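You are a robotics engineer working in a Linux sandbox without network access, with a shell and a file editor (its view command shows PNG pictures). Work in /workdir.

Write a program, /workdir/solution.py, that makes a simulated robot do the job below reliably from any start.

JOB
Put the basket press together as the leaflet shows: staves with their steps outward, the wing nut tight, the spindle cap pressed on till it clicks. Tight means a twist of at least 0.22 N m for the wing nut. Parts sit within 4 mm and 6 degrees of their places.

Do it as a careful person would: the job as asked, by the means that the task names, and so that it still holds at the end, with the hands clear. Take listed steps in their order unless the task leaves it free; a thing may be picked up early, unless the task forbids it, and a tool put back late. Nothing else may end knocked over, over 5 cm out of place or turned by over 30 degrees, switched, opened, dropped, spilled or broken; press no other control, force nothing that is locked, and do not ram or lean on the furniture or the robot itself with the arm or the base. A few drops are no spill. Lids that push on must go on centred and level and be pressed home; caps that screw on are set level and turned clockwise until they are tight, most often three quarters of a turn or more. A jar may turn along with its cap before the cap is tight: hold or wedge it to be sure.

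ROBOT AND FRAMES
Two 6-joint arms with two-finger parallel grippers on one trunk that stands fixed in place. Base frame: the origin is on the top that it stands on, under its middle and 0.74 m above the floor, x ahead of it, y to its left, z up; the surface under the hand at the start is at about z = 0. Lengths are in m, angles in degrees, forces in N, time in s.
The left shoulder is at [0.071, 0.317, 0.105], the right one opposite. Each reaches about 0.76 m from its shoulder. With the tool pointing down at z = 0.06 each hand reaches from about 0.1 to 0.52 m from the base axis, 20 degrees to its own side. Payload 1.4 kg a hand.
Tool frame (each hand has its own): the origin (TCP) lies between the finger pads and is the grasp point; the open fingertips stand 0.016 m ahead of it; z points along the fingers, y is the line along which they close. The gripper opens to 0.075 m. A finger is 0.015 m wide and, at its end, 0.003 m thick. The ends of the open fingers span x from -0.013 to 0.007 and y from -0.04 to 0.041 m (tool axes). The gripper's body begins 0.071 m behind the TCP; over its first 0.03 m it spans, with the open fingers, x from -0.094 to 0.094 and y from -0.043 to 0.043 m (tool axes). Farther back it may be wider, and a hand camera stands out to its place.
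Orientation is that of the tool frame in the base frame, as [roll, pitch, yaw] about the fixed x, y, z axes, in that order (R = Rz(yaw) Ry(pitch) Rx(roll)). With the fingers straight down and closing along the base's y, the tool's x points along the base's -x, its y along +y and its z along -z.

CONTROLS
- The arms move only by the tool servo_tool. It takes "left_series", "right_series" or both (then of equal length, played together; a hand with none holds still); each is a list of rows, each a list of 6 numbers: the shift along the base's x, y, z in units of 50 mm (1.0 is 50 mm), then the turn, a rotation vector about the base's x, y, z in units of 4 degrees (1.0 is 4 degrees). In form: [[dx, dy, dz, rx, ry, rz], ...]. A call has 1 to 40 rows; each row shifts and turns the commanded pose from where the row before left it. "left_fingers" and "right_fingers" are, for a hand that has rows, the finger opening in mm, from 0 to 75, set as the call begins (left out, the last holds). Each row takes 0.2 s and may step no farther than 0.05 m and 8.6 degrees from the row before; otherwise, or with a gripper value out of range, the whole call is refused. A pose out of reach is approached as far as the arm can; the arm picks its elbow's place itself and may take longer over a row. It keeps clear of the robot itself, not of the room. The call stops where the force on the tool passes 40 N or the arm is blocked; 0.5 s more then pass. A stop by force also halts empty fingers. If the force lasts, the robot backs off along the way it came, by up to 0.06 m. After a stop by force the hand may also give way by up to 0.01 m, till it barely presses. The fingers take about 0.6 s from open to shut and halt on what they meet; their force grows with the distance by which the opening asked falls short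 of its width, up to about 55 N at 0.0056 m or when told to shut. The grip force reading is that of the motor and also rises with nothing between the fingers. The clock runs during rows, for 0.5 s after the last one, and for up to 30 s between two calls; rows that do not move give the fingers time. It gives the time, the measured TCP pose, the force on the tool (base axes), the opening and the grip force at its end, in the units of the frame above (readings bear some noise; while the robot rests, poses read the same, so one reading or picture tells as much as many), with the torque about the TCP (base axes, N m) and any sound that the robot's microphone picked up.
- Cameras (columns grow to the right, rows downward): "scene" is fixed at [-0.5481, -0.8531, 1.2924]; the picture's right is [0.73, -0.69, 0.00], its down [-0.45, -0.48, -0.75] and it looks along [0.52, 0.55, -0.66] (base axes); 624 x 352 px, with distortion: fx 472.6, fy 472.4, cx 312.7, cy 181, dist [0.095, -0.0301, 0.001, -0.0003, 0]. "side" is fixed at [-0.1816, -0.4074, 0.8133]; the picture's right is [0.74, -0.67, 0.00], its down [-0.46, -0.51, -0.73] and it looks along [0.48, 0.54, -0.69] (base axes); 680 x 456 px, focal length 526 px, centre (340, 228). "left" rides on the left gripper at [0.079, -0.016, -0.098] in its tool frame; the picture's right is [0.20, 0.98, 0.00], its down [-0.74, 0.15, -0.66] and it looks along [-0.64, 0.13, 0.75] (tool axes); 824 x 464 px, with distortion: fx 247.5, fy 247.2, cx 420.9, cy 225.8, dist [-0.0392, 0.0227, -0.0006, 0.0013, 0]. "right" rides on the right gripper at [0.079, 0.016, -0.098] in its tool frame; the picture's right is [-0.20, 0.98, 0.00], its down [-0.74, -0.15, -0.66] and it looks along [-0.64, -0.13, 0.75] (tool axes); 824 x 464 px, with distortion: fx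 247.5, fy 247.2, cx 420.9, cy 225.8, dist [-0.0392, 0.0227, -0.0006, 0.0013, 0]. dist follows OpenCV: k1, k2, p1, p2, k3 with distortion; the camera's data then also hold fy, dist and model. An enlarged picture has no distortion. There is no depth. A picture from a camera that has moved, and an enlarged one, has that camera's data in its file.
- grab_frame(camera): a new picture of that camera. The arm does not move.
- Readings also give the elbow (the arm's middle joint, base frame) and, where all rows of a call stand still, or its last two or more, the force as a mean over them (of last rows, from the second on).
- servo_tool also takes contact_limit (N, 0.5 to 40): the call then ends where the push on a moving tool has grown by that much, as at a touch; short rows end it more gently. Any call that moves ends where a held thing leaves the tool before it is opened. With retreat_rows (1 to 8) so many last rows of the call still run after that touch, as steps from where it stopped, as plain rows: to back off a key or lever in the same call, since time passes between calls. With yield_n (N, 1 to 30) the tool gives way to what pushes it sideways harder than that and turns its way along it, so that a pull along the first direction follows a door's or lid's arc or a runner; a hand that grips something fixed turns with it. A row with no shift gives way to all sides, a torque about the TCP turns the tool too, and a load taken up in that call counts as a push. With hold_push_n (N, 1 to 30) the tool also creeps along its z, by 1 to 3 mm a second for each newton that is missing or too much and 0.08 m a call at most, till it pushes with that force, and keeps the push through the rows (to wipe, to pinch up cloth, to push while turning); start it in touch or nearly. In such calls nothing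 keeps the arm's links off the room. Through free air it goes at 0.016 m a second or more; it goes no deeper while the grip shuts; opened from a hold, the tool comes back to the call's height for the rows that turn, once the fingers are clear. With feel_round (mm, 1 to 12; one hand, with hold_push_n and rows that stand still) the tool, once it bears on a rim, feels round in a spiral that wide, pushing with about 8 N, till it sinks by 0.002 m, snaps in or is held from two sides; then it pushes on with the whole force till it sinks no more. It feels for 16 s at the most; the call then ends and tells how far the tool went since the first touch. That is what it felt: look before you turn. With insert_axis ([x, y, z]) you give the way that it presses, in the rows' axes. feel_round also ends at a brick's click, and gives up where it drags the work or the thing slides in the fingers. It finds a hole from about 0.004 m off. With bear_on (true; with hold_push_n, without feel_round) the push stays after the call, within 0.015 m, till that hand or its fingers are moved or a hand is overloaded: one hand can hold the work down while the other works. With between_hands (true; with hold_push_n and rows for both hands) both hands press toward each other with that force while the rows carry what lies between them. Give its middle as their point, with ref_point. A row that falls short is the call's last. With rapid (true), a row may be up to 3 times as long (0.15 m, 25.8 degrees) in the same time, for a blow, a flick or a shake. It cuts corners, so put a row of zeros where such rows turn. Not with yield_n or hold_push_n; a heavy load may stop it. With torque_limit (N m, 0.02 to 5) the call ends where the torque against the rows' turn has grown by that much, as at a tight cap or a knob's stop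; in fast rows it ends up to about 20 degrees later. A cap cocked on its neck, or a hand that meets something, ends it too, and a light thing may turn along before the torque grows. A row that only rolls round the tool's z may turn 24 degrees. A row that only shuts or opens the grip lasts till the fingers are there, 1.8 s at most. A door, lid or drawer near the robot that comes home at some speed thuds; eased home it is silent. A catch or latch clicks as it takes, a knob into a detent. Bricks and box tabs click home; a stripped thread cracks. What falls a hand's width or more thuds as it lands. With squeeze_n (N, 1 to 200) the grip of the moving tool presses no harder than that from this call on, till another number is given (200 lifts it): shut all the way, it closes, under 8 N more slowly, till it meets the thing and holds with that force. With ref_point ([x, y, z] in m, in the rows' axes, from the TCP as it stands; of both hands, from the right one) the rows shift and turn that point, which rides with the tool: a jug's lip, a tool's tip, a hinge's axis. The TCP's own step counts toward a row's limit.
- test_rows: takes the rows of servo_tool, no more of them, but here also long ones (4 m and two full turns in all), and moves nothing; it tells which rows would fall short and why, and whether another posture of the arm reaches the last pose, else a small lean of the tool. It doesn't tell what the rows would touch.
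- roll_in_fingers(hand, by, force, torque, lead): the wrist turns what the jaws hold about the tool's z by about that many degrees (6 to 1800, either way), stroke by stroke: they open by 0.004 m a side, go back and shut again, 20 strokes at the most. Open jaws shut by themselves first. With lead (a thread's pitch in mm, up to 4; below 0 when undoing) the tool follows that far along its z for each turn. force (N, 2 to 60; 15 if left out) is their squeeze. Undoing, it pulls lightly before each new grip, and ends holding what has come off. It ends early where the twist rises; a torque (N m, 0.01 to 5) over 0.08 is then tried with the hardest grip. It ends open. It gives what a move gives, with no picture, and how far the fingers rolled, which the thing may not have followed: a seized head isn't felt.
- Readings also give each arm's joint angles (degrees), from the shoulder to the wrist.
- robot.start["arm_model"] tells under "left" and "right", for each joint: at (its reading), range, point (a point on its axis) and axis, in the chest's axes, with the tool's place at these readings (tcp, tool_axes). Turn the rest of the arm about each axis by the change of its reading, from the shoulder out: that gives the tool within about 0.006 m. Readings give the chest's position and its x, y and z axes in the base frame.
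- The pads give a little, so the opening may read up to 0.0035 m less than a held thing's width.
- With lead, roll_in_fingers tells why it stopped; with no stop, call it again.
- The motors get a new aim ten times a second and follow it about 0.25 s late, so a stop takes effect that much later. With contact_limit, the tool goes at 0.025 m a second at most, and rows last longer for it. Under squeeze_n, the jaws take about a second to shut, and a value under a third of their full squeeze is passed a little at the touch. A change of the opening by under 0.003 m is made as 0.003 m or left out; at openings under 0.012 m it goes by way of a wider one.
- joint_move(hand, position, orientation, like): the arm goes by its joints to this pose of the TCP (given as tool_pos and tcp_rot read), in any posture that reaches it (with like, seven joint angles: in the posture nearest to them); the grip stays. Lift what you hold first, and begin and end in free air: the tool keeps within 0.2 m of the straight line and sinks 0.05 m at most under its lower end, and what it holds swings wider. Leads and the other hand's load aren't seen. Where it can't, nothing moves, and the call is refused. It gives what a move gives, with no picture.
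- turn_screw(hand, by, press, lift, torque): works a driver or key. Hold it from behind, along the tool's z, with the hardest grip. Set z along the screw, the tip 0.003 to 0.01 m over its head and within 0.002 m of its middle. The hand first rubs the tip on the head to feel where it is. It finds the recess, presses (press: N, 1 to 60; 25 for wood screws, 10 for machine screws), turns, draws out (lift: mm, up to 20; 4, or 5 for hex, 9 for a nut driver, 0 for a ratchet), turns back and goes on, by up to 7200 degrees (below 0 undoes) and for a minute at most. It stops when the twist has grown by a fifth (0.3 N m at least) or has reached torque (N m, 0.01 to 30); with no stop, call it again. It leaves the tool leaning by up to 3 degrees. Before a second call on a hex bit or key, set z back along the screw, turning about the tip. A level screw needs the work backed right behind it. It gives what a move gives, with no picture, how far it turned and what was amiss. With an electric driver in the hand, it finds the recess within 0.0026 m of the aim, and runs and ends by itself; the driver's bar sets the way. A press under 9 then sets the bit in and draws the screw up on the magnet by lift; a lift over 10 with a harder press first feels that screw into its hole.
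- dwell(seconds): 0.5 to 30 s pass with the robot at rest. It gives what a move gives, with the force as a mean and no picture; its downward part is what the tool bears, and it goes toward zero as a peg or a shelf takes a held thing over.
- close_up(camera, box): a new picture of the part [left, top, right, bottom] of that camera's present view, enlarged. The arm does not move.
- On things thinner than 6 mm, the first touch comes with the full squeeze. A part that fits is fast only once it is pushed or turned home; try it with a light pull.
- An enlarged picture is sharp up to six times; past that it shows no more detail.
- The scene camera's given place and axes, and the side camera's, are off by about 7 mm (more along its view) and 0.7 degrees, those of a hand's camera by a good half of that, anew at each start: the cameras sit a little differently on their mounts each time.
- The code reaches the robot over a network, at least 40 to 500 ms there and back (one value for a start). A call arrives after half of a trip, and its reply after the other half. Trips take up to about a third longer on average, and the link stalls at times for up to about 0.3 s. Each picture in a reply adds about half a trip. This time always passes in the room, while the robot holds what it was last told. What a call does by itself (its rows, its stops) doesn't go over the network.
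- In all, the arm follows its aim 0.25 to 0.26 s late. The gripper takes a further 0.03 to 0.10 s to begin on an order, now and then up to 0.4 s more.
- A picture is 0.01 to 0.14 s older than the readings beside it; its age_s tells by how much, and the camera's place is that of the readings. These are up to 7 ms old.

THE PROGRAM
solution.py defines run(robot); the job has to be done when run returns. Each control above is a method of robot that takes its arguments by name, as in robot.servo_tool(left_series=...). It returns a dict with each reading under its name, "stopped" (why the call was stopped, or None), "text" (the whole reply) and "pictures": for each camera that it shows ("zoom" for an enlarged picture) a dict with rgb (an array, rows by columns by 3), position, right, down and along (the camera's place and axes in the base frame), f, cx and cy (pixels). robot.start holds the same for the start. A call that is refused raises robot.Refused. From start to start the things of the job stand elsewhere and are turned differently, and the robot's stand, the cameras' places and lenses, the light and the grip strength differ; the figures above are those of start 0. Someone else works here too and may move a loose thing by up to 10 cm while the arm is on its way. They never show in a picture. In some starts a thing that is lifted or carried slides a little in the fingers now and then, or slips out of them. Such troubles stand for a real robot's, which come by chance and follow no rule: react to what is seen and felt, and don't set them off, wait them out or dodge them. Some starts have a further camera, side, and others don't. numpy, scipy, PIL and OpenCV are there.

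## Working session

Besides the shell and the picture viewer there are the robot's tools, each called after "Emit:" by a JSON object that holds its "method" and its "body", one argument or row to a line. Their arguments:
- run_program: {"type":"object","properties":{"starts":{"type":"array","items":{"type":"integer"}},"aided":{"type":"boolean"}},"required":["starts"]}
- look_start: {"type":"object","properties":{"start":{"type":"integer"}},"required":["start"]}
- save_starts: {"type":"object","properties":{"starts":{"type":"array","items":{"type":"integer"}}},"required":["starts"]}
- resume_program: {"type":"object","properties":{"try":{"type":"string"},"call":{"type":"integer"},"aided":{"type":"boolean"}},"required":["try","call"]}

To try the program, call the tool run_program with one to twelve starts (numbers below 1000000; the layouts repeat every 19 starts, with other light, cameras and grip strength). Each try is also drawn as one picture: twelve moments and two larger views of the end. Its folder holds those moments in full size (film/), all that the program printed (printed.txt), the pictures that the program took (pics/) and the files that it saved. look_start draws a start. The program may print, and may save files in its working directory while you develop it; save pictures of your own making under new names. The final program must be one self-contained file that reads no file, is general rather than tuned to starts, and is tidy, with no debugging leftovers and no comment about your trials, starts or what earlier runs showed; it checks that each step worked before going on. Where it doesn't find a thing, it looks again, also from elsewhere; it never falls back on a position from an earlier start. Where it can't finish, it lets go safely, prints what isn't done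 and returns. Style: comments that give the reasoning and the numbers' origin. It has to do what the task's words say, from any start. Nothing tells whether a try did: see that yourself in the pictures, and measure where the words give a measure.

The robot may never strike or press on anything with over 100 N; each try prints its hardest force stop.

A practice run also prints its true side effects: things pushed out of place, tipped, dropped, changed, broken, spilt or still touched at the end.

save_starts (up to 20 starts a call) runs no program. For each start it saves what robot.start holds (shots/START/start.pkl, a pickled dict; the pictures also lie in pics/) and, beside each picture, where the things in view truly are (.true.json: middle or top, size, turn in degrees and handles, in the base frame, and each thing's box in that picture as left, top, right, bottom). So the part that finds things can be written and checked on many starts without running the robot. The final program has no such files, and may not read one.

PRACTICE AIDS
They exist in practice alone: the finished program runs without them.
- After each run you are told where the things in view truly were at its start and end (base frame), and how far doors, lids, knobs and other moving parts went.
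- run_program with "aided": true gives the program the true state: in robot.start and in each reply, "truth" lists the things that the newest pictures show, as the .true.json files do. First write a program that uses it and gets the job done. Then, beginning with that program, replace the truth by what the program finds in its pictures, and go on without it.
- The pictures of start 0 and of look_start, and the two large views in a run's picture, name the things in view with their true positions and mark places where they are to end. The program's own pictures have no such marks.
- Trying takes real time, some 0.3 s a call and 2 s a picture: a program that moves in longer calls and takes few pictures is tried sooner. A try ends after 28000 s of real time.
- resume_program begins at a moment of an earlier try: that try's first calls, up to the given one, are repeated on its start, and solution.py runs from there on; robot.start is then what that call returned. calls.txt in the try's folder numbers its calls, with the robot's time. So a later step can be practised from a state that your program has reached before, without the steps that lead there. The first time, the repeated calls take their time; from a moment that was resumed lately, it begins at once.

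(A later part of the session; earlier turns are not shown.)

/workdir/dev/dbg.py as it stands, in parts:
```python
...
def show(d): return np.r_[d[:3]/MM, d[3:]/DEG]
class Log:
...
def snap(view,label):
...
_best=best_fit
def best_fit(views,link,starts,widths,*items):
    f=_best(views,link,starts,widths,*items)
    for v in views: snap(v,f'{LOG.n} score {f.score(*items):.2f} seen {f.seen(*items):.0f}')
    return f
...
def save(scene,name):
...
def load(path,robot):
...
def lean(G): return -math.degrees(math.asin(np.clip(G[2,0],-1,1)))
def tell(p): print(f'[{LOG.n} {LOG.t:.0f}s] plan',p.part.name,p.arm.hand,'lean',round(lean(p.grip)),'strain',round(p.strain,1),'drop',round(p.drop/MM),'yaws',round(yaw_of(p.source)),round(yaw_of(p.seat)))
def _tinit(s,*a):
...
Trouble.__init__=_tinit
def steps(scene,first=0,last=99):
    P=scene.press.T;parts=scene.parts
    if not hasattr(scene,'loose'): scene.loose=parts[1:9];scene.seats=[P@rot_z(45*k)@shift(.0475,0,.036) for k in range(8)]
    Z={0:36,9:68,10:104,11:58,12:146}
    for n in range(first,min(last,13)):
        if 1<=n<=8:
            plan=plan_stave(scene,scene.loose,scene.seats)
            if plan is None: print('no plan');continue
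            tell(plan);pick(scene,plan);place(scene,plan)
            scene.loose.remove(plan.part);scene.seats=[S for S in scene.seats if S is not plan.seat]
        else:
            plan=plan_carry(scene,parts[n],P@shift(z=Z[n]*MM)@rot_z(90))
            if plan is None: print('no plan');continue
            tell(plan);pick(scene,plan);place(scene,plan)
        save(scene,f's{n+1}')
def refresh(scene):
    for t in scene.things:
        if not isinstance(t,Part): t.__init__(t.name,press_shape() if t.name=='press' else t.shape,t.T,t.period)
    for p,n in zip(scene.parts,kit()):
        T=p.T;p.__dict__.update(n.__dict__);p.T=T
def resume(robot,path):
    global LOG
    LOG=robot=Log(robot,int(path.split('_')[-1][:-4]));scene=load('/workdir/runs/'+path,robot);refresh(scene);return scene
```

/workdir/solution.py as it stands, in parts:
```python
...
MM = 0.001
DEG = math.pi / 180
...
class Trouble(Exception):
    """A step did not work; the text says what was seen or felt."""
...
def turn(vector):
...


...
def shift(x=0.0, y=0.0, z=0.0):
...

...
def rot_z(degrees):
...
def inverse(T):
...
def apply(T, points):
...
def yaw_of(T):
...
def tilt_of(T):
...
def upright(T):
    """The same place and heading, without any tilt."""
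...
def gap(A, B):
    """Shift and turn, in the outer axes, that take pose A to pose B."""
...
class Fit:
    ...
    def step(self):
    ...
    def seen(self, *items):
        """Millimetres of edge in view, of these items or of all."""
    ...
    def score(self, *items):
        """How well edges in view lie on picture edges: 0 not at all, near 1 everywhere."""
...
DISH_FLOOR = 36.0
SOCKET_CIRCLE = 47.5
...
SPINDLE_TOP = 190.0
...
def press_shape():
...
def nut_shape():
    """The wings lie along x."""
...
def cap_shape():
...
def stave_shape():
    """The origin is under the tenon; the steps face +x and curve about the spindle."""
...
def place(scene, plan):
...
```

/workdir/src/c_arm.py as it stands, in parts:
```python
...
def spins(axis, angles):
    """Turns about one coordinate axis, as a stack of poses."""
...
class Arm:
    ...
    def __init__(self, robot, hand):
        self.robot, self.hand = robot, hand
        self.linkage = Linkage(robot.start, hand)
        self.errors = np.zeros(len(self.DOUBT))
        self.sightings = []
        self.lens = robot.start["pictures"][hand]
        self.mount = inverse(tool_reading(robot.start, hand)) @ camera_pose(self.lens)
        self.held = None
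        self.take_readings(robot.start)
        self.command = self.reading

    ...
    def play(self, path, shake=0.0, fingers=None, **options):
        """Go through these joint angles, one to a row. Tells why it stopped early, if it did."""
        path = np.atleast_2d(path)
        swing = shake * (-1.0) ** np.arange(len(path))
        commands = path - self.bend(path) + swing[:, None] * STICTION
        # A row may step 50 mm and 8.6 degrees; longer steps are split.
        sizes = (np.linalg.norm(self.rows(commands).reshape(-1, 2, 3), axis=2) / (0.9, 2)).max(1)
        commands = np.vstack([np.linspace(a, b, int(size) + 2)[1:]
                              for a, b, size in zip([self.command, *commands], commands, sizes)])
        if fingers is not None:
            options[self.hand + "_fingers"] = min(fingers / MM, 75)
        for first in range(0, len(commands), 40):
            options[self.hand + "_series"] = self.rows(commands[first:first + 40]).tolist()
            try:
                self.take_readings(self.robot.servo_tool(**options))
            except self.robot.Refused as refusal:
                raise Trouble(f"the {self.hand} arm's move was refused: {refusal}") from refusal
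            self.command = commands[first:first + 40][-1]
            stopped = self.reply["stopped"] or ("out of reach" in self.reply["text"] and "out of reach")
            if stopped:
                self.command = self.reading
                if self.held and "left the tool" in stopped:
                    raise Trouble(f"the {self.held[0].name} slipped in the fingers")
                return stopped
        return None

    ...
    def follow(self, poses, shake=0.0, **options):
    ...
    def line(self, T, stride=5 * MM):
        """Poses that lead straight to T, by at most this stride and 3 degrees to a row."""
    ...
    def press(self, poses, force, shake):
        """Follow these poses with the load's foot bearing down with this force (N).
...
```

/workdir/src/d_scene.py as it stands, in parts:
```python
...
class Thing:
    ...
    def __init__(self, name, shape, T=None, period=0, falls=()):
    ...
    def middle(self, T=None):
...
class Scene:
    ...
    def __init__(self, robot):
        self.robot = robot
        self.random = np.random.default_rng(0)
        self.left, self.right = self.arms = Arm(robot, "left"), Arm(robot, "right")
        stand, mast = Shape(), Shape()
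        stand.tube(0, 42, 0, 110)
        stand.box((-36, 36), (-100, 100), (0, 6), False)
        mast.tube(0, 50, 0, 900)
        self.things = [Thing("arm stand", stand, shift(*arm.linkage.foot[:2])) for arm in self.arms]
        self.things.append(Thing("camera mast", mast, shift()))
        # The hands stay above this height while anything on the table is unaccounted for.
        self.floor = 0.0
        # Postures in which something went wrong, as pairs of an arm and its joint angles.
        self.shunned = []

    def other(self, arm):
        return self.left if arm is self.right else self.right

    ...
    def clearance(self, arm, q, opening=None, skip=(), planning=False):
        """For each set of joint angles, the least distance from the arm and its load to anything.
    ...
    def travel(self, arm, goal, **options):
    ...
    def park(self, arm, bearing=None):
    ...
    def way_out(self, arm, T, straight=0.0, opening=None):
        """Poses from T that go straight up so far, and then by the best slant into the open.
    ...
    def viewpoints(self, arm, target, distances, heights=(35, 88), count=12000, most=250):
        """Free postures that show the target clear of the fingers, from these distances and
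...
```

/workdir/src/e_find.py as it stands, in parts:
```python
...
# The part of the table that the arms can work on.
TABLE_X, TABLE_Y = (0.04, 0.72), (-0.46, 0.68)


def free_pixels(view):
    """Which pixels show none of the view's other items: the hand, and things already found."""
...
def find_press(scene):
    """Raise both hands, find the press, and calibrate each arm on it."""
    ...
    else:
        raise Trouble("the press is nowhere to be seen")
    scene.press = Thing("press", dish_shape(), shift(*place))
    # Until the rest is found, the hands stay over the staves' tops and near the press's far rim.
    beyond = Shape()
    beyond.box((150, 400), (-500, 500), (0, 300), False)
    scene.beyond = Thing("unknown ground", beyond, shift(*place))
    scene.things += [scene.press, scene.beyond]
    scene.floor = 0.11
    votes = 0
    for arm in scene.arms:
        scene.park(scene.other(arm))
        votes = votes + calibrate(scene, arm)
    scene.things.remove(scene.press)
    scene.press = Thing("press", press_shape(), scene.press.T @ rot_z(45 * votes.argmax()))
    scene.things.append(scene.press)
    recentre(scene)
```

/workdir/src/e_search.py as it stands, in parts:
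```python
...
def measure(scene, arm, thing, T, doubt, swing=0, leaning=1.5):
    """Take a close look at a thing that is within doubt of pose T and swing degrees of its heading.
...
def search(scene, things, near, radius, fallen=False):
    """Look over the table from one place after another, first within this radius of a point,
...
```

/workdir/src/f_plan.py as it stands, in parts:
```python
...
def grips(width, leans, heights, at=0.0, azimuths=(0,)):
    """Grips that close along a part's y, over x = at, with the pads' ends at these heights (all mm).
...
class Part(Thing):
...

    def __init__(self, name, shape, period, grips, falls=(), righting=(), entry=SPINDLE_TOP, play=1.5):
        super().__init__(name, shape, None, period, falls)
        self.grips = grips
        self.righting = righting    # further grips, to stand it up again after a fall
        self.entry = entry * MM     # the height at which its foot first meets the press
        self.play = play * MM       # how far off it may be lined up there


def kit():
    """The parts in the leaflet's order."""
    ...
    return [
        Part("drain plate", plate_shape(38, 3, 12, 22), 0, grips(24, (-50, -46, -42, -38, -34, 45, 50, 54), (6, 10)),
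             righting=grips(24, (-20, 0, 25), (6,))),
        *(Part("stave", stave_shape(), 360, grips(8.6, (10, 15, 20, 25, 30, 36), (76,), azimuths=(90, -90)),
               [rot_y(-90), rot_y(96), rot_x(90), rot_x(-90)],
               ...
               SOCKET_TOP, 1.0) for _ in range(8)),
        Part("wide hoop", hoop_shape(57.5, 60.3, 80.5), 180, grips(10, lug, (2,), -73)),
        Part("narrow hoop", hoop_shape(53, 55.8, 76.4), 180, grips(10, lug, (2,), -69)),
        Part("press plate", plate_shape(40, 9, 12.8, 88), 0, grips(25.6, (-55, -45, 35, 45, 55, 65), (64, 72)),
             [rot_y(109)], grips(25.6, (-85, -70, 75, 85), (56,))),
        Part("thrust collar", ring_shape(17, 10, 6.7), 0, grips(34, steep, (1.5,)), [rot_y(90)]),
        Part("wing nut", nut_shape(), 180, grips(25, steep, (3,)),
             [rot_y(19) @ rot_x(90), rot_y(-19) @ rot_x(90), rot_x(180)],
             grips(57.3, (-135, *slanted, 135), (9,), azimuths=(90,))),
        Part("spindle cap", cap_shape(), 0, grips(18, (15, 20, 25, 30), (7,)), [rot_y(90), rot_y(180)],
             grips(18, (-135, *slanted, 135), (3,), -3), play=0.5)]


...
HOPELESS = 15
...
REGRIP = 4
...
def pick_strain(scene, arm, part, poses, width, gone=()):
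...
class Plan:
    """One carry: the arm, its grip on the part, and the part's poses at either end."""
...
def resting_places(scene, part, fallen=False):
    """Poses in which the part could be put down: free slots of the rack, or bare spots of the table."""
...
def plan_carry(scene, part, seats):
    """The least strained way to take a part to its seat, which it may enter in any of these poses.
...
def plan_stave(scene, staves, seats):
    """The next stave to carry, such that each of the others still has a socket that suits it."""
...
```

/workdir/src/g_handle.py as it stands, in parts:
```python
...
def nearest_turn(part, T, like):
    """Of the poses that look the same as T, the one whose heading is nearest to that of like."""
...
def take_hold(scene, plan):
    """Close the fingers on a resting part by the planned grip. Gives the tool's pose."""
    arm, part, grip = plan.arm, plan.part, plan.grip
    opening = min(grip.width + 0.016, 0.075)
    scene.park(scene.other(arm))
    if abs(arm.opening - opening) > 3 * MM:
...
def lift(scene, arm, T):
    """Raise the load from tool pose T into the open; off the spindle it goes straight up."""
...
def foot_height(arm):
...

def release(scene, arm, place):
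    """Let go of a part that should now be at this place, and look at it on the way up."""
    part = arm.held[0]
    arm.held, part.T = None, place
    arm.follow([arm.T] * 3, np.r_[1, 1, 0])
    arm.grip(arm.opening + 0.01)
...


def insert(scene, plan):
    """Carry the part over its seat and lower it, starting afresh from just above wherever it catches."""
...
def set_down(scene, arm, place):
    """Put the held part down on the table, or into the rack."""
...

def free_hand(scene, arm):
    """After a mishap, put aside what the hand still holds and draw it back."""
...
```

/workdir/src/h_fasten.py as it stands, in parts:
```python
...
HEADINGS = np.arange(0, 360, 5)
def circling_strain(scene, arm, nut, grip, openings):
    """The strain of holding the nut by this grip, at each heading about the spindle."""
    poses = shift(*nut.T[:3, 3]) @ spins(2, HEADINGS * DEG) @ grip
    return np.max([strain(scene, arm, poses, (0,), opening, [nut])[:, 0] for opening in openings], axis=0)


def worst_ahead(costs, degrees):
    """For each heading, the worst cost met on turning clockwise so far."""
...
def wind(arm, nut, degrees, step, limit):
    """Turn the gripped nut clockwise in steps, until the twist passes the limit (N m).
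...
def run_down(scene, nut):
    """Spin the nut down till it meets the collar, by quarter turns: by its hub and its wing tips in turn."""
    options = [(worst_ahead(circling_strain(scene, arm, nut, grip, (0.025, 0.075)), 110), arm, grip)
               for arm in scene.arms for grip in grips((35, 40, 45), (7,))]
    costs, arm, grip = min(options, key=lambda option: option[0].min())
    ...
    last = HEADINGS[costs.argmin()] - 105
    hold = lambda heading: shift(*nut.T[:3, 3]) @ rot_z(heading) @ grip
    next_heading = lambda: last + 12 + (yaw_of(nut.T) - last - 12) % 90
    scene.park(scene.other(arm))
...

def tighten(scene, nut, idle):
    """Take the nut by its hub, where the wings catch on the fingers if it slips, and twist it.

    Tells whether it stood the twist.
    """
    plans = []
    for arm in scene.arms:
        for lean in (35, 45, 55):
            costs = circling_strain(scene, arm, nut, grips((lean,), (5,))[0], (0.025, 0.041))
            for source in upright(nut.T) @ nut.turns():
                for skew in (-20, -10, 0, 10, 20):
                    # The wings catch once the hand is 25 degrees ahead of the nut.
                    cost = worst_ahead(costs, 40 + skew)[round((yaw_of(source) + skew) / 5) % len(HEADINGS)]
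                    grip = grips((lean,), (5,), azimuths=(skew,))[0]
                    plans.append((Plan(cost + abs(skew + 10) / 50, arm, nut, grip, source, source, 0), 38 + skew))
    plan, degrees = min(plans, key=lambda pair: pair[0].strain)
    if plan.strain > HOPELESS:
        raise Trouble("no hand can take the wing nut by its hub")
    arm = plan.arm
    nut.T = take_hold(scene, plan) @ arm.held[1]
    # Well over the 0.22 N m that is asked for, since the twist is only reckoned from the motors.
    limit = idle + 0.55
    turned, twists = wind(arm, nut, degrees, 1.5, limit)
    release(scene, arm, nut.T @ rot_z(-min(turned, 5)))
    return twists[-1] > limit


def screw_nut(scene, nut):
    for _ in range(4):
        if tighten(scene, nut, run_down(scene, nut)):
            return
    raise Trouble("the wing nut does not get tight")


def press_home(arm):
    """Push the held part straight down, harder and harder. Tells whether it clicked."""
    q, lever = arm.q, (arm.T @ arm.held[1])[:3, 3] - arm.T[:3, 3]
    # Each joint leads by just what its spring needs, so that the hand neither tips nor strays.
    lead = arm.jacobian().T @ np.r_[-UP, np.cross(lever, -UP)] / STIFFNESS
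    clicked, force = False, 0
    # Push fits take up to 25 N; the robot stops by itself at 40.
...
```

```bash
cd /workdir; python3 - <<'E'
def sub(f,a,b):
    s=open(f).read(); assert s.count(a)>=1,(f,a); open(f,'w').write(s.replace(a,b,1))
f='src/g_handle.py'
sub(f,'''def release(scene, arm, place):
    """Let go of a part that should now be at this place, and look at it on the way up."""
    part = arm.held[0]
    arm.held, part.T = None, place
''','''def release(scene, arm, part, place):
    """Let go of a part that should now be at this place, and look at it on the way up."""
    arm.held, part.T, part.last = None, place, place[:3, 3]
''')
sub(f,'''    release(scene, arm, place)


def free_hand''','''    release(scene, arm, arm.held[0], place)


def free_hand''')
s=open(f).read();a=s.index('def free_hand')
s=s[:a]+'''def put_aside(scene, arm):
    """Put down the part that the hand should hold, if it is still there."""
    part, held = arm.held
    arm.held, part.last = None, arm.T[:3, 3]
    arm.grip(0)
    # The thinnest grip, on a stave, reads 7 mm.
    if arm.opening > 4 * MM:
        arm.held = (part, held)
        lift(scene, arm, arm.T)
        places = (resting_places(scene, part, True)[:, None] @ part.turns()).reshape(-1, 4, 4)
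        costs = pick_strain(scene, arm, part, places @ inverse(held), arm.opening) - REGRIP * places[:, 2, 2]
        set_down(scene, arm, places[costs.argmin()])


def free_hand(scene, arm):
    """Leave the hand empty and drawn back, whatever it was doing."""
    for _ in range(2):
        with contextlib.suppress(Trouble):
            if arm.held:
                put_aside(scene, arm)
    if arm.held:
        # It cannot be carried anywhere, so it is lowered onto whatever lies below.
        arm.follow(arm.line(shift(z=-foot_height(arm)) @ arm.T), contact_limit=6)
        arm.held = None
    if scene.clearance(arm, arm.q)[0] < 0.02:
        arm.grip(arm.opening + 0.01)
        arm.follow(scene.way_out(arm, arm.T, 0.008))
    scene.park(arm)
'''
s=s.replace('''    opening = min(grip.width + 0.016, 0.075)
''','''    opening, part.last = min(grip.width + 0.016, 0.075), part.middle()
''')
open(f,'w').write(s)
f='src/f_plan.py'
sub(f,'''    def __init__(self, name, shape, period, grips, falls=(), righting=(), entry=SPINDLE_TOP, play=1.5):
        super().__init__(name, shape, None, period, falls)
''','''    def __init__(self, name, shape, period, seat, grips, falls=(), righting=(), entry=SPINDLE_TOP, play=1.5):
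        super().__init__(name, shape, None, period, falls)
        self.last = None            # where to begin looking if it goes missing
        self.seat = seat * MM       # the height of its foot once it is in place
''')
sub(f,'0, grips(24, (-50, -46, -42, -38, -34, 45, 50, 54), (6, 10)),\n             righting=grips(24, (-20, 0, 25), (6,))),','0, DISH_FLOOR,\n             grips(24, (-50, -46, -42, -38, -34, 45, 50, 54), (6, 10)), (), grips(24, (-20, 0, 25), (6,))),')
sub(f,'stave_shape(), 360, grips(8.6,','stave_shape(), 360, DISH_FLOOR,\n               grips(8.6,')
sub(f,'80.5), 180,','80.5), 180, 68,');sub(f,'76.4), 180,','76.4), 180, 104,');sub(f,'88), 0,','88), 0, 58,')
sub(f,'6.7), 0,','6.7), 0, 146,');sub(f,'nut_shape(), 180,','nut_shape(), 180, 166.5,');sub(f,'cap_shape(), 0,','cap_shape(), 0, 178.5,')
f='src/c_arm.py'
sub(f,'''        self.held = None
''','''        self.held = None        # the part in the hand, and its pose in the tool frame
        self.heard = ""         # the sounds during this arm's moves
''')
sub(f,'''            stopped = self.reply["stopped"] or (''','''            self.heard += "".join(line for line in self.reply["text"].splitlines() if line.startswith("heard"))
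            stopped = self.reply["stopped"] or (''')

f='src/h_fasten.py'
s=open(f).read()
s=s.replace('spins(2, HEADINGS * DEG) @ grip\n','spins(2, HEADINGS * DEG) @ grip.T\n')
s=s.replace('for grip in grips((35, 40, 45), (7,))]','for grip in grips(25, (35, 40, 45), (7,))]').replace('@ rot_z(heading) @ grip\n','@ rot_z(heading) @ grip.T\n')
a=s.index('def tighten')
s=s[:a]+'''def tighten(scene, nut, idle):
    """Twist the nut well past the 0.22 N m that is asked for, since the twist is only reckoned
    from the motors. Tells whether it stood that."""
    # By the hub, the wings catch on the fingers once the hand is 25 degrees ahead of the nut.
    # The wing tips serve where no arm can reach round to that, but they slip at 0.7 N m.
    ways = [(25, skew, 36 + skew, 0.55, abs(skew + 10) / 50) for skew in (-20, -10, 0, 10, 20)]
    ways.append((57.3, 90, 18, 0.42, 4))
    plans = []
    for arm in scene.arms:
        for lean in (35, 45, 55):
            for width, skew, degrees, twist, dislike in ways:
                grip = grips(width, (lean,), (5 if width < 50 else 7,), azimuths=(skew,))[0]
                costs = worst_ahead(circling_strain(scene, arm, nut, grip, (grip.width, grip.width + 0.016)), degrees)
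                for source in upright(nut.T) @ nut.turns():
                    cost = costs[round(yaw_of(source) / 5) % len(HEADINGS)] + dislike
                    plans.append((Plan(cost, arm, nut, grip, source, source), degrees, idle + twist))
    plan, degrees, limit = min(plans, key=lambda option: option[0].strain)
    if plan.strain > 2 * HOPELESS:
        raise Trouble("no hand can take the wing nut")
    arm = plan.arm
    nut.T, arm.held = take_hold(scene, plan) @ arm.held[1], None
    turned, twists = wind(arm, nut, degrees, 1.5, limit)
    release(scene, arm, nut, nut.T @ rot_z(-min(turned, 5)))
    return max(twists) > limit


def screw_nut(scene, nut):
    """One go at screwing the nut down. Tells whether it is tight."""
    if nut.T is None:
        find_again(scene, nut, seats_for(scene, nut)[:1])
    stood = tighten(scene, nut, run_down(scene, nut))
    print("  nut", stood, None if nut.T is None else show(gap(scene.press.T, nut.T)))
    # Down on the collar its foot is at 156 mm; a twist from higher up is a jam.
    return stood and nut.T is not None and nut.T[2, 3] < 0.161


def press_home(arm):
    """Push the held part straight down, harder and harder, till it clicks."""
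    T, force, clicked = arm.T, 0, lambda: "snap" in arm.heard or "click" in arm.heard
    # Push fits take up to 25 N; the robot stops by itself at 40.
    while not clicked() and force < 38 and arm.force[2] < 32:
        force += 3
        if arm.press([T] * 4, force, np.r_[1, 1, 1, 0]):
            break
        print("  push", force, arm.force, clicked())
    arm.press([T] * 8, np.linspace(force, 0, 8), 0)
    if not clicked():
        raise Trouble(f"the {arm.held[0].name} does not click")
'''
open(f,'w').write(s)
f='src/e_search.py'
s=open(f).read()
s+='''

def look_on_press(scene, part, likely):
    """Look from three places whether a part is in one of these poses."""
    arm = scene.left
    scene.park(scene.other(arm))
    choices = scene.viewpoints(arm, np.mean([part.middle(T) for T in likely], axis=0), (0.16, 0.28), (25, 70))
    for q in choices[:3]:
        with contextlib.suppress(Trouble):
            scene.travel(arm, q)
        T, fit = max((measure(scene, arm, part, T, 5 * MM) for T in likely),
                     key=lambda found: found[1].score() * min(found[1].seen(), 60))
        print("  on press", part.name, round(fit.score(), 2), round(fit.seen()), T[:3, 3] / MM)
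        if fit.score() > 0.48:
            part.T = T
            return


def find_again(scene, part, seats):
    """Find a part that was moved or has fallen: on or over its seats, in the rack, or on the table."""
    if part.name == "stave":
        likely = [*seats, *resting_places(scene, part)]
    else:
        likely = [shift(z=h) @ seats[0] for h in np.arange(-0.01, part.entry - part.seat + 0.005, 0.005)]
    likely = [T for T in likely if np.linalg.norm((T[:3, 3] - part.last)[:2]) < 0.09]
    for arm in scene.arms:
        scene.park(arm)
    scene.floor = UNSEEN
    try:
        if likely:
            look_on_press(scene, part, likely)
        if part.T is None:
            search(scene, [part], part.last, 0.13, True)
    finally:
        scene.floor = 0.0
'''
open(f,'w').write(s)
f='src/e_find.py'
sub(f,'    scene.floor = 0.11\n','    scene.floor = UNSEEN\n')
sub(f,'(-0.46, 0.68)\n','(-0.46, 0.68)\n# While a part is unaccounted for, the hands stay this high: over the staves in their rack.\nUNSEEN = 0.11\n')
E
cat > src/i_job.py <<'E'


# ---------------------------------------------------------------------------
# The job.
# ---------------------------------------------------------------------------

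def seats_for(scene, part):
    """All poses in which a part of this kind is in its place."""
    if part.name == "stave":
        turns = spins(2, np.arange(0, 360, 45) * DEG) @ shift(SOCKET_CIRCLE * MM)
    else:
        # The leaflet shows the hoops' lugs square to the spout; all else goes on at any turn.
        turns = spins(2, np.arange(90, 450, 180 if "hoop" in part.name else 7.5) * DEG)
    return scene.press.T @ shift(z=part.seat) @ turns


def sits_at(part, seat):
    """Whether a part was seen in this seat. The spindle or socket holds it sideways to a
    millimetre, so across the table the test only has to allow for the sighting's error."""
    error = np.abs(gap(seat, nearest_turn(part, part.T, seat)))
    return error[:2].max() < 6 * MM and error[2] < 4 * MM and error[3:].max() < 4 * DEG


def seat_next(scene, parts):
    """Make one carry toward putting these like parts in place. Tells whether all are there."""
    seats = seats_for(scene, parts[0])
    for part in parts:
        if part.T is None:
            find_again(scene, part, seats)
    is_cap = parts[0].name == "spindle cap"
    loose = [part for part in parts if not any(sits_at(part, seat) for seat in seats)
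             or is_cap and not scene.clicked]
    if not loose:
        return True
    if len(parts) > 1:
        plan = plan_stave(scene, loose, [seat for seat in seats if not any(sits_at(p, seat) for p in parts)])
    else:
        plan = plan_carry(scene, parts[0], seats)
    tell(plan)
    arm, plan.arm.heard = plan.arm, ""
    lift(scene, arm, take_hold(scene, plan))
    if not plan.final:
        set_down(scene, arm, plan.goal)
        return False
    insert(scene, plan)
    if is_cap:
        press_home(arm)
        scene.clicked = True
    release(scene, arm, plan.part, plan.goal)
    return False


def persist(scene, step, what, rounds):
    """Repeat a step till it tells that it is done. After a mishap it begins again with free hands."""
    for _ in range(rounds):
        try:
            if step(scene, what):
                return
        except Trouble as trouble:
            print("Beginning again, since", trouble)
            for arm in sorted(scene.arms, key=lambda arm: scene.clearance(arm, arm.q)[0]):
                free_hand(scene, arm)
    raise Trouble(f"it did not work in {rounds} rounds")


def steps_of(parts):
    """The leaflet's steps: what each is called, its function, what it works on, and its rounds."""
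    steps = []
    for name in dict.fromkeys(part.name for part in parts):
        alike = [part for part in parts if part.name == name]
        steps.append((f"fitting the {name}" + "s" * (len(alike) > 1), seat_next, alike, len(alike) + 10))
        if name == "wing nut":
            steps.append(("tightening the wing nut", screw_nut, alike[0], 6))
    return steps


def run(robot):
    scene, parts = Scene(robot), kit()
    steps = steps_of(parts)
    try:
        find_press(scene)
        find_kit(scene, parts)
        while steps:
            persist(scene, *steps[0][1:])
            steps.pop(0)
    except Trouble as trouble:
        print(f"Stopping, since {trouble}. Not done:", ", ".join(step[0] for step in steps))
    for arm in scene.arms:
        try:
            free_hand(scene, arm)
        except Trouble as trouble:
            print(f"The {arm.hand} hand is not drawn back, since {trouble}")
    if not steps:
        print("The press is put together.")
E
python3 - <<'E'
f='/workdir/src/d_scene.py';s=open(f).read()
s=s.replace('''        self.shunned = []
''','''        self.shunned = []
        self.press = self.rack = self.beyond = None
        self.clicked = False
''');open(f,'w').write(s)
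f='/workdir/dev/dbg.py';s=open(f).read()
s=s.replace('''def best_fit(views,link,starts,widths,*items):
    f=_best(views,link,starts,widths,*items)
    for v in views: snap(v,f'{LOG.n} score {f.score(*items):.2f} seen {f.seen(*items):.0f}')''','''def best_fit(views,link,starts,widths=(2,1,.5,.25)):
    f=_best(views,link,starts,widths)
    for v in views: snap(v,f'{LOG.n} score {f.score():.2f} seen {f.seen():.0f}')''')
s=s.replace("round(lean(p.grip))","round(lean(p.grip.T))").replace("round(yaw_of(p.seat)))","round(yaw_of(p.goal)),'' if p.final else f'STAGE {p.goal[:3,3]/MM} tilt {tilt_of(p.goal):.0f}',f'cpu {time.process_time():.0f}')")
a=s.index('def steps(');b=s.index('def refresh')
s=s[:a]+'''def keep(arm,picture): pickle.dump((arm.hand,arm.reading,arm.opening,picture),open(f'wide_{LOG.n}.pkl','wb'))
'''+s[b:]
a=s.index('def refresh');b=s.index('def resume')
s=s[:a]+'''def refresh(scene):
    for t in scene.things:
        if not isinstance(t,Part): t.__init__(t.name,press_shape() if t.name=='press' else t.shape,t.T,t.period)
    for p,n in zip(scene.parts,kit()):
        T,last=p.T,getattr(p,'last',None);p.__dict__.update(n.__dict__);p.T=T;p.last=last
    scene.__dict__.setdefault('shunned',[]);scene.__dict__.setdefault('clicked',False)
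    for a in scene.arms: a.heard='';a.linkage.limits[0,2]=20*DEG
'''+s[b:]
s+='''
import traceback,sys
NOTES=[]
def _tinit(s,*a):
    Exception.__init__(s,*a);print(f'  [{LOG.n}] TROUBLE',*a);NOTES.append(f'{LOG.n}:'+str(a[0])[4:48])
Trouble.__init__=_tinit
_seat_next=seat_next
def seat_next(scene,parts):
    save(scene,parts[0].name.replace(' ',''));return _seat_next(scene,parts)
_screw=screw_nut
def screw_nut(scene,nut):
    save(scene,'screw');return _screw(scene,nut)
_kit=find_kit
def find_kit(scene,parts):
    scene.parts=parts;save(scene,'cal');_kit(scene,parts)
def finish(): print('\\n'*700,f'{LOG.t:.0f}s cpu {time.process_time():.0f}',NOTES[:8])
def go_on(scene,first=0):
    for s in steps_of(scene.parts)[first:]: persist(scene,*s[1:])
    for a in scene.arms: free_hand(scene,a)
_run=run
def guarded(f):
    def run(robot):
        try: f(robot)
        except Exception as e: traceback.print_exc(file=sys.stdout);NOTES.append('EXC '+repr(e)[:80])
        finish()
    return run
@guarded
def run(robot):
    global LOG
    LOG=Log(robot);_run(LOG)
'''
open(f,'w').write(s)
E
cat > dev/e17.py <<'E'
@guarded
def run(robot):
    global LOG
    LOG=robot=Log(robot);scene=Scene(robot);parts=kit();find_press(scene)
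    try: find_kit(scene,parts)
    finally:
        save(scene,'kit');W=scene.press.T@shift(-.35,-.15)
        for t in scene.things[3:]:
            if t.T is not None: print('FOUND',t.name,apply(inverse(W),t.middle())/MM,round(yaw_of(inverse(W)@t.T),1))
E
dev/mk.sh dev/dbg.py dev/e17.py; python3 -c "
import solution"; cat > dev/f7.py <<'E'
from off import *
V=pickle.load(open('/workdir/runs/011_start12/V.pkl','rb'));print(type(V),len(V),type(V[0]))
E
ls runs/028_start1/state_s0*; head -c 600 runs/028_start1/calls.txt | head -3
```

```text
runs/028_start1/state_s0_73.pkl
1 3.5 s servo_tool
2 7.0 s servo_tool
3 7.2 s test_rows
```

Emit:
{"method": "run_program", "body": {
  "starts": [1,11,16],
  "aided": true
}}

```text
start 1: the program ran to its end; ended at 277 s after 144 calls; force stops 0; side effects: none; picture: runs/030_start1/film.png
truly, at the start (base frame, m): drain plate middle [0.246, -0.188, 0.011], turned -89.0 degrees; beech stave middle [0.335, 0.559, 0.053], turned 84.0 degrees; beech stave middle [0.329, 0.498, 0.053], turned 84.0 degrees; beech stave middle [0.322, 0.436, 0.053], turned 84.0 degrees; beech stave middle [0.316, 0.374, 0.053], turned 84.0 degrees; beech stave middle [0.412, 0.551, 0.053], turned -96.0 degrees; beech stave middle [0.405, 0.49, 0.053], turned -96.0 degrees; beech stave middle [0.399, 0.428, 0.053], turned -96.0 degrees; beech stave middle [0.392, 0.366, 0.053], turned -96.0 degrees; wide hoop middle [0.232, 0.025, 0.007], turned -110.0 degrees; narrow hoop middle [0.416, 0.005, 0.007], turned -111.0 degrees; press plate middle [0.387, -0.268, 0.044], turned -109.0 degrees; thrust collar middle [0.185, 0.211, 0.005], turned -54.0 degrees; wing nut middle [0.196, 0.33, 0.013], turned -121.0 degrees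; spindle cap middle [0.132, 0.461, 0.011], turned -59.0 degrees; stave holder middle [0.364, 0.463, 0.01], turned -96.0 degrees
truly, at the end (base frame, m): drain plate middle [0.246, -0.188, 0.011], turned -89.0 degrees; beech stave middle [0.335, 0.559, 0.053], turned 84.0 degrees; beech stave middle [0.329, 0.498, 0.053], turned 84.0 degrees; beech stave middle [0.322, 0.436, 0.053], turned 84.0 degrees; beech stave middle [0.316, 0.374, 0.053], turned 84.0 degrees; beech stave middle [0.412, 0.551, 0.053], turned -96.0 degrees; beech stave middle [0.405, 0.49, 0.053], turned -96.0 degrees; beech stave middle [0.399, 0.428, 0.053], turned -96.0 degrees; beech stave middle [0.392, 0.366, 0.053], turned -96.0 degrees; wide hoop middle [0.232, 0.025, 0.007], turned -110.0 degrees; narrow hoop middle [0.416, 0.005, 0.007], turned -111.0 degrees; press plate middle [0.387, -0.268, 0.044], turned -109.0 degrees; thrust collar middle [0.185, 0.211, 0.005], turned -54.0 degrees; wing nut middle [0.196, 0.33, 0.013], turned -121.0 degrees; spindle cap middle [0.132, 0.461, 0.011], turned -59.0 degrees; stave holder middle [0.364, 0.463, 0.01], turned -96.0 degrees
[ 234.21 -191.97   43.12] 0 0
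  spot drain plate 0.53 0.56 1.0 [ 238.76 -189.68   10.75] 0 0
 view 2 left [436.41 428.32 310.45]
  spot press plate 0.24 0.13 1.0 [386.28 366.13  43.21] 0 0
  spot press plate 0.23 0.09 0.82 [366.72 382.49  44.35] 0 0
  spot press plate 0.22 0.09 0.7 [412.18 516.62  44.17] 0 0
 view 3 right [ 278.7  -198.54  293.71]
  spot press plate 0.44 0.44 1.0 [ 382.56 -269.69   44.94] 0 0
 view 4 left [330.06 386.84 274.21]
  spot rack 0.26 0.39 0.72 [361.8  461.69  50.84] 84 0
  spot press plate 0.2 0.09 0.63 [334.25 500.32  43.87] 0 0
 view 5 left [447.56 197.   276.95]
 view 6 right [188.66 121.15 286.24]
  spot press plate 0.22 0.13 0.7 [323.03 393.82  43.34] 0 0
  spot press plate 0.2 0.12 0.67 [324.33 396.6   44.15] 0 0
  spot press plate 0.2 0.13 0.88 [343.53 396.15  43.77] 0 0
 view 7 right [331.09 -60.68 242.64]
  spot press plate 0.47 0.5 0.83 [ 382.36 -273.97   45.44] 0 0
 view 8 left [254.23 469.82 287.01]
  spot rack 0.23 0.48 0.87 [360.65 460.3   49.59] 84 0
saved kit 144
FOUND press [349.5 150.   94.5] 0.0
FOUND leaflet [677.34 188.52 134.99] -1.8
FOUND drain plate [ 243.8  -187.01   10.75] 0.3
FOUND stave [333.87 560.02  52.59] 174.1
FOUND stave [327.49 498.35  52.59] 174.1
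FOUND stave [321.12 436.68  52.59] 174.1
FOUND stave [314.74 375.01  52.59] 174.1
FOUND stave [390.84 367.14  52.58] -5.9
FOUND stave [397.21 428.81  52.58] -5.9
FOUND stave [403.58 490.48  52.59] -5.9
FOUND stave [409.96 552.16  52.59] -5.9
FOUND wide hoop [230.38  26.64   6.54] 69.8
FOUND narrow hoop [414.82   6.21   7.55] 69.0
FOUND press plate [ 387.83 -270.57   45.44] 0.3
FOUND thrust collar [184.12 211.91   4.65] 0.3
FOUND wing nut [194.74 330.88  13.03] 58.8
FOUND spindle cap [130.46 463.1   10.49] 0.3
FOUND rack [362.35 463.58   9.09] 84.1




























































































































































































































































































































































































































































































































































































































































































































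 275s cpu 80 []

start 11: the program ran to its end; ended at 393 s after 225 calls; force stops 0; side effects: none; picture: runs/030_start11/film.png
truly, at the start (base frame, m): drain plate middle [0.193, -0.228, 0.011], turned -101.0 degrees; beech stave middle [0.399, 0.476, 0.053], turned 93.0 degrees; beech stave middle [0.402, 0.414, 0.053], turned 93.0 degrees; beech stave middle [0.405, 0.352, 0.053], turned 93.0 degrees; beech stave middle [0.408, 0.29, 0.053], turned 93.0 degrees; beech stave middle [0.476, 0.48, 0.053], turned -87.0 degrees; beech stave middle [0.478, 0.418, 0.053], turned -87.0 degrees; beech stave middle [0.481, 0.356, 0.053], turned -87.0 degrees; beech stave middle [0.484, 0.294, 0.053], turned -87.0 degrees; wide hoop middle [0.206, 0.0, 0.007], turned -111.0 degrees; narrow hoop middle [0.413, 0.001, 0.007], turned -82.0 degrees; press plate middle [0.405, -0.236, 0.044], turned -112.0 degrees; thrust collar middle [0.157, 0.258, 0.005], turned -110.0 degrees; wing nut middle [0.172, 0.408, 0.013], turned -108.0 degrees; spindle cap middle [0.244, 0.437, 0.011], turned -100.0 degrees; tea light middle [0.41, -0.59, 0.028], turned 114.0 degrees
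truly, at the end (base frame, m): drain plate middle [0.193, -0.228, 0.011], turned -101.0 degrees; beech stave middle [0.399, 0.476, 0.053], turned 93.0 degrees; beech stave middle [0.402, 0.414, 0.053], turned 93.0 degrees; beech stave middle [0.405, 0.352, 0.053], turned 93.0 degrees; beech stave middle [0.408, 0.29, 0.053], turned 93.0 degrees; beech stave middle [0.476, 0.48, 0.053], turned -87.0 degrees; beech stave middle [0.478, 0.418, 0.053], turned -87.0 degrees; beech stave middle [0.481, 0.356, 0.053], turned -87.0 degrees; beech stave middle [0.484, 0.294, 0.053], turned -87.0 degrees; wide hoop middle [0.206, 0.0, 0.007], turned -111.0 degrees; narrow hoop middle [0.413, 0.001, 0.007], turned -82.0 degrees; press plate middle [0.405, -0.236, 0.044], turned -112.0 degrees; thrust collar middle [0.157, 0.258, 0.005], turned -110.0 degrees; wing nut middle [0.172, 0.408, 0.013], turned -108.0 degrees; spindle cap middle [0.244, 0.437, 0.011], turned -100.0 degrees; tea light middle [0.36, -0.59, 0.028], turned -122.0 degrees
75 -233.91  300.91]
 view 12 left [323.01 411.79 263.22]
 view 13 right [ 362.95 -257.33  237.71]
 view 14 left [171.15  17.5  269.61]
 view 15 left [333.01 263.7  302.96]
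  spot rack 0.25 0.13 0.58 [337.55 316.06  50.71] 92 0
  spot rack 0.22 0.41 0.83 [442.6  388.45  49.58] 93 0
  spot rack 0.21 0.13 0.55 [333.51 391.03  50.68] 93 0
 view 16 left [ 62.36 -92.6  295.39]
 view 17 right [ 285.15 -301.06  267.  ]
  [225] TROUBLE nowhere to be seen: rack
saved kit 225
FOUND press [349.5 150.   94.5] 0.0
FOUND unknown ground [632.89 150.24 150.  ] -0.3
FOUND drain plate [ 192.72 -228.13   10.14] -0.3
FOUND wide hoop [205.8    1.02   8.13] 69.1
FOUND narrow hoop [414.04  -0.     6.8 ] 98.0
FOUND press plate [ 404.87 -235.96   43.95] -0.3
FOUND thrust collar [157.07 258.36   4.89] -0.3
FOUND wing nut [173.03 408.46  13.61] 71.2
FOUND spindle cap [244.96 436.97  10.69] -0.3
Traceback (most recent call last):
  File "solution.py", line 2385, in run
    try: f(robot)
         ~^^^^^^^
  File "solution.py", line 2397, in run
    try: find_kit(scene,parts)
         ~~~~~~~~^^^^^^^^^^^^^
  File "solution.py", line 2377, in find_kit
    scene.parts=parts;save(scene,'cal');_kit(scene,parts)
                                        ~~~~^^^^^^^^^^^^^
  File "solution.py", line 1599, in find_kit
    search(scene, [scene.rack] + [part for part in parts if part.name != "stave"], scene.press.T[:3, 3], 0.42)
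    ~~~~~~^^^^^^^^^^^^^^^^^^^^^^^^^^^^^^^^^^^^^^^^^^^^^^^^^^^^^^^^^^^^^^^^^^^^^^^^^^^^^^^^^^^^^^^^^^^^^^^^^^^^
  File "solution.py", line 1574, in search
    raise Trouble("nowhere to be seen: " + ", ".join(thing.name for thing in things if thing.T is None))
<run_path>.Trouble: nowhere to be seen: rack




























































































































































































































































































































































































































































































































































































































































































































 393s cpu 118 ['225:ere to be seen: rack', "EXC Trouble('nowhere to be seen: rack')"]

start 16: the program ran to its end; ended at 433 s after 252 calls; force stops 0; side effects: none; picture: runs/030_start16/film.png
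truly, at the start (base frame, m): drain plate middle [0.237, -0.165, 0.011], turned -112.0 degrees; beech stave middle [0.403, 0.535, 0.053], turned 75.0 degrees; beech stave middle [0.387, 0.475, 0.053], turned 75.0 degrees; beech stave middle [0.371, 0.415, 0.053], turned 75.0 degrees; beech stave middle [0.355, 0.355, 0.053], turned 75.0 degrees; beech stave middle [0.477, 0.516, 0.053], turned -105.0 degrees; beech stave middle [0.461, 0.456, 0.053], turned -105.0 degrees; beech stave middle [0.445, 0.396, 0.053], turned -105.0 degrees; beech stave middle [0.43, 0.336, 0.053], turned -105.0 degrees; wide hoop middle [0.171, 0.014, 0.007], turned -116.0 degrees; narrow hoop middle [0.424, -0.016, 0.007], turned -91.0 degrees; press plate middle [0.466, -0.198, 0.044], turned -89.0 degrees; thrust collar middle [0.275, 0.33, 0.005], turned -117.0 degrees; wing nut middle [0.151, 0.315, 0.013], turned -59.0 degrees; spindle cap middle [0.215, 0.526, 0.011], turned -102.0 degrees; tea light middle [0.41, -0.59, 0.028], turned 114.0 degrees
truly, at the end (base frame, m): drain plate middle [0.237, -0.165, 0.011], turned -112.0 degrees; beech stave middle [0.403, 0.535, 0.053], turned 75.0 degrees; beech stave middle [0.387, 0.475, 0.053], turned 75.0 degrees; beech stave middle [0.371, 0.415, 0.053], turned 75.0 degrees; beech stave middle [0.355, 0.355, 0.053], turned 75.0 degrees; beech stave middle [0.477, 0.516, 0.053], turned -105.0 degrees; beech stave middle [0.461, 0.456, 0.053], turned -105.0 degrees; beech stave middle [0.445, 0.396, 0.053], turned -105.0 degrees; beech stave middle [0.43, 0.336, 0.053], turned -105.0 degrees; wide hoop middle [0.171, 0.014, 0.007], turned -116.0 degrees; narrow hoop middle [0.424, -0.016, 0.007], turned -91.0 degrees; press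 plate middle [0.466, -0.198, 0.044], turned -89.0 degrees; thrust collar middle [0.275, 0.33, 0.005], turned -117.0 degrees; wing nut middle [0.151, 0.315, 0.013], turned -59.0 degrees; spindle cap middle [0.215, 0.526, 0.011], turned -102.0 degrees; stave holder middle [0.416, 0.435, 0.01], turned -105.0 degrees
9 110
  spot press plate 0.28 0.21 0.86 [379.74 382.92  27.75] 166 111
 view 16 left [170.09 539.08 300.65]
  spot rack 0.31 0.58 0.78 [412.77 443.4   50.17] 75 0
  spot press plate 0.22 0.16 0.91 [ 92.94 471.66  26.5 ] 95 106
 view 17 right [250.56 -93.6  273.6 ]
  spot press plate 0.22 0.29 0.89 [314.88   5.9   26.4 ] -180 112
  spot press plate 0.21 0.22 0.83 [315.12  39.21  26.52] 179 112
  [252] TROUBLE nowhere to be seen: press plate
saved kit 252
FOUND press [349.5 150.   94.5] 0.0
FOUND unknown ground [636.85 148.8  150.  ] -0.3
FOUND rack [416.32 438.5   50.17] 75.0
FOUND drain plate [ 236.32 -165.32   10.94] -0.3
FOUND wide hoop [170.94  15.5    6.25] 64.7
FOUND narrow hoop [423.21 -15.55   6.64] 88.8
FOUND thrust collar [273.45 330.06   4.46] -0.3
FOUND wing nut [148.73 314.79  12.1 ] 122.0
FOUND spindle cap [213.22 528.23  11.15] -0.3
Traceback (most recent call last):
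  File "solution.py", line 2385, in run
    try: f(robot)
         ~^^^^^^^
  File "solution.py", line 2397, in run
    try: find_kit(scene,parts)
         ~~~~~~~~^^^^^^^^^^^^^
  File "solution.py", line 2377, in find_kit
    scene.parts=parts;save(scene,'cal');_kit(scene,parts)
                                        ~~~~^^^^^^^^^^^^^
  File "solution.py", line 1599, in find_kit
    search(scene, [scene.rack] + [part for part in parts if part.name != "stave"], scene.press.T[:3, 3], 0.42)
    ~~~~~~^^^^^^^^^^^^^^^^^^^^^^^^^^^^^^^^^^^^^^^^^^^^^^^^^^^^^^^^^^^^^^^^^^^^^^^^^^^^^^^^^^^^^^^^^^^^^^^^^^^^
  File "solution.py", line 1574, in search
    raise Trouble("nowhere to be seen: " + ", ".join(thing.name for thing in things if thing.T is None))
<run_path>.Trouble: nowhere to be seen: press plate




























































































































































































































































































































































































































































































































































































































































































































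 428s cpu 149 ['252:ere to be seen: press plate', "EXC Trouble('nowhere to be seen: press plate')"]
```

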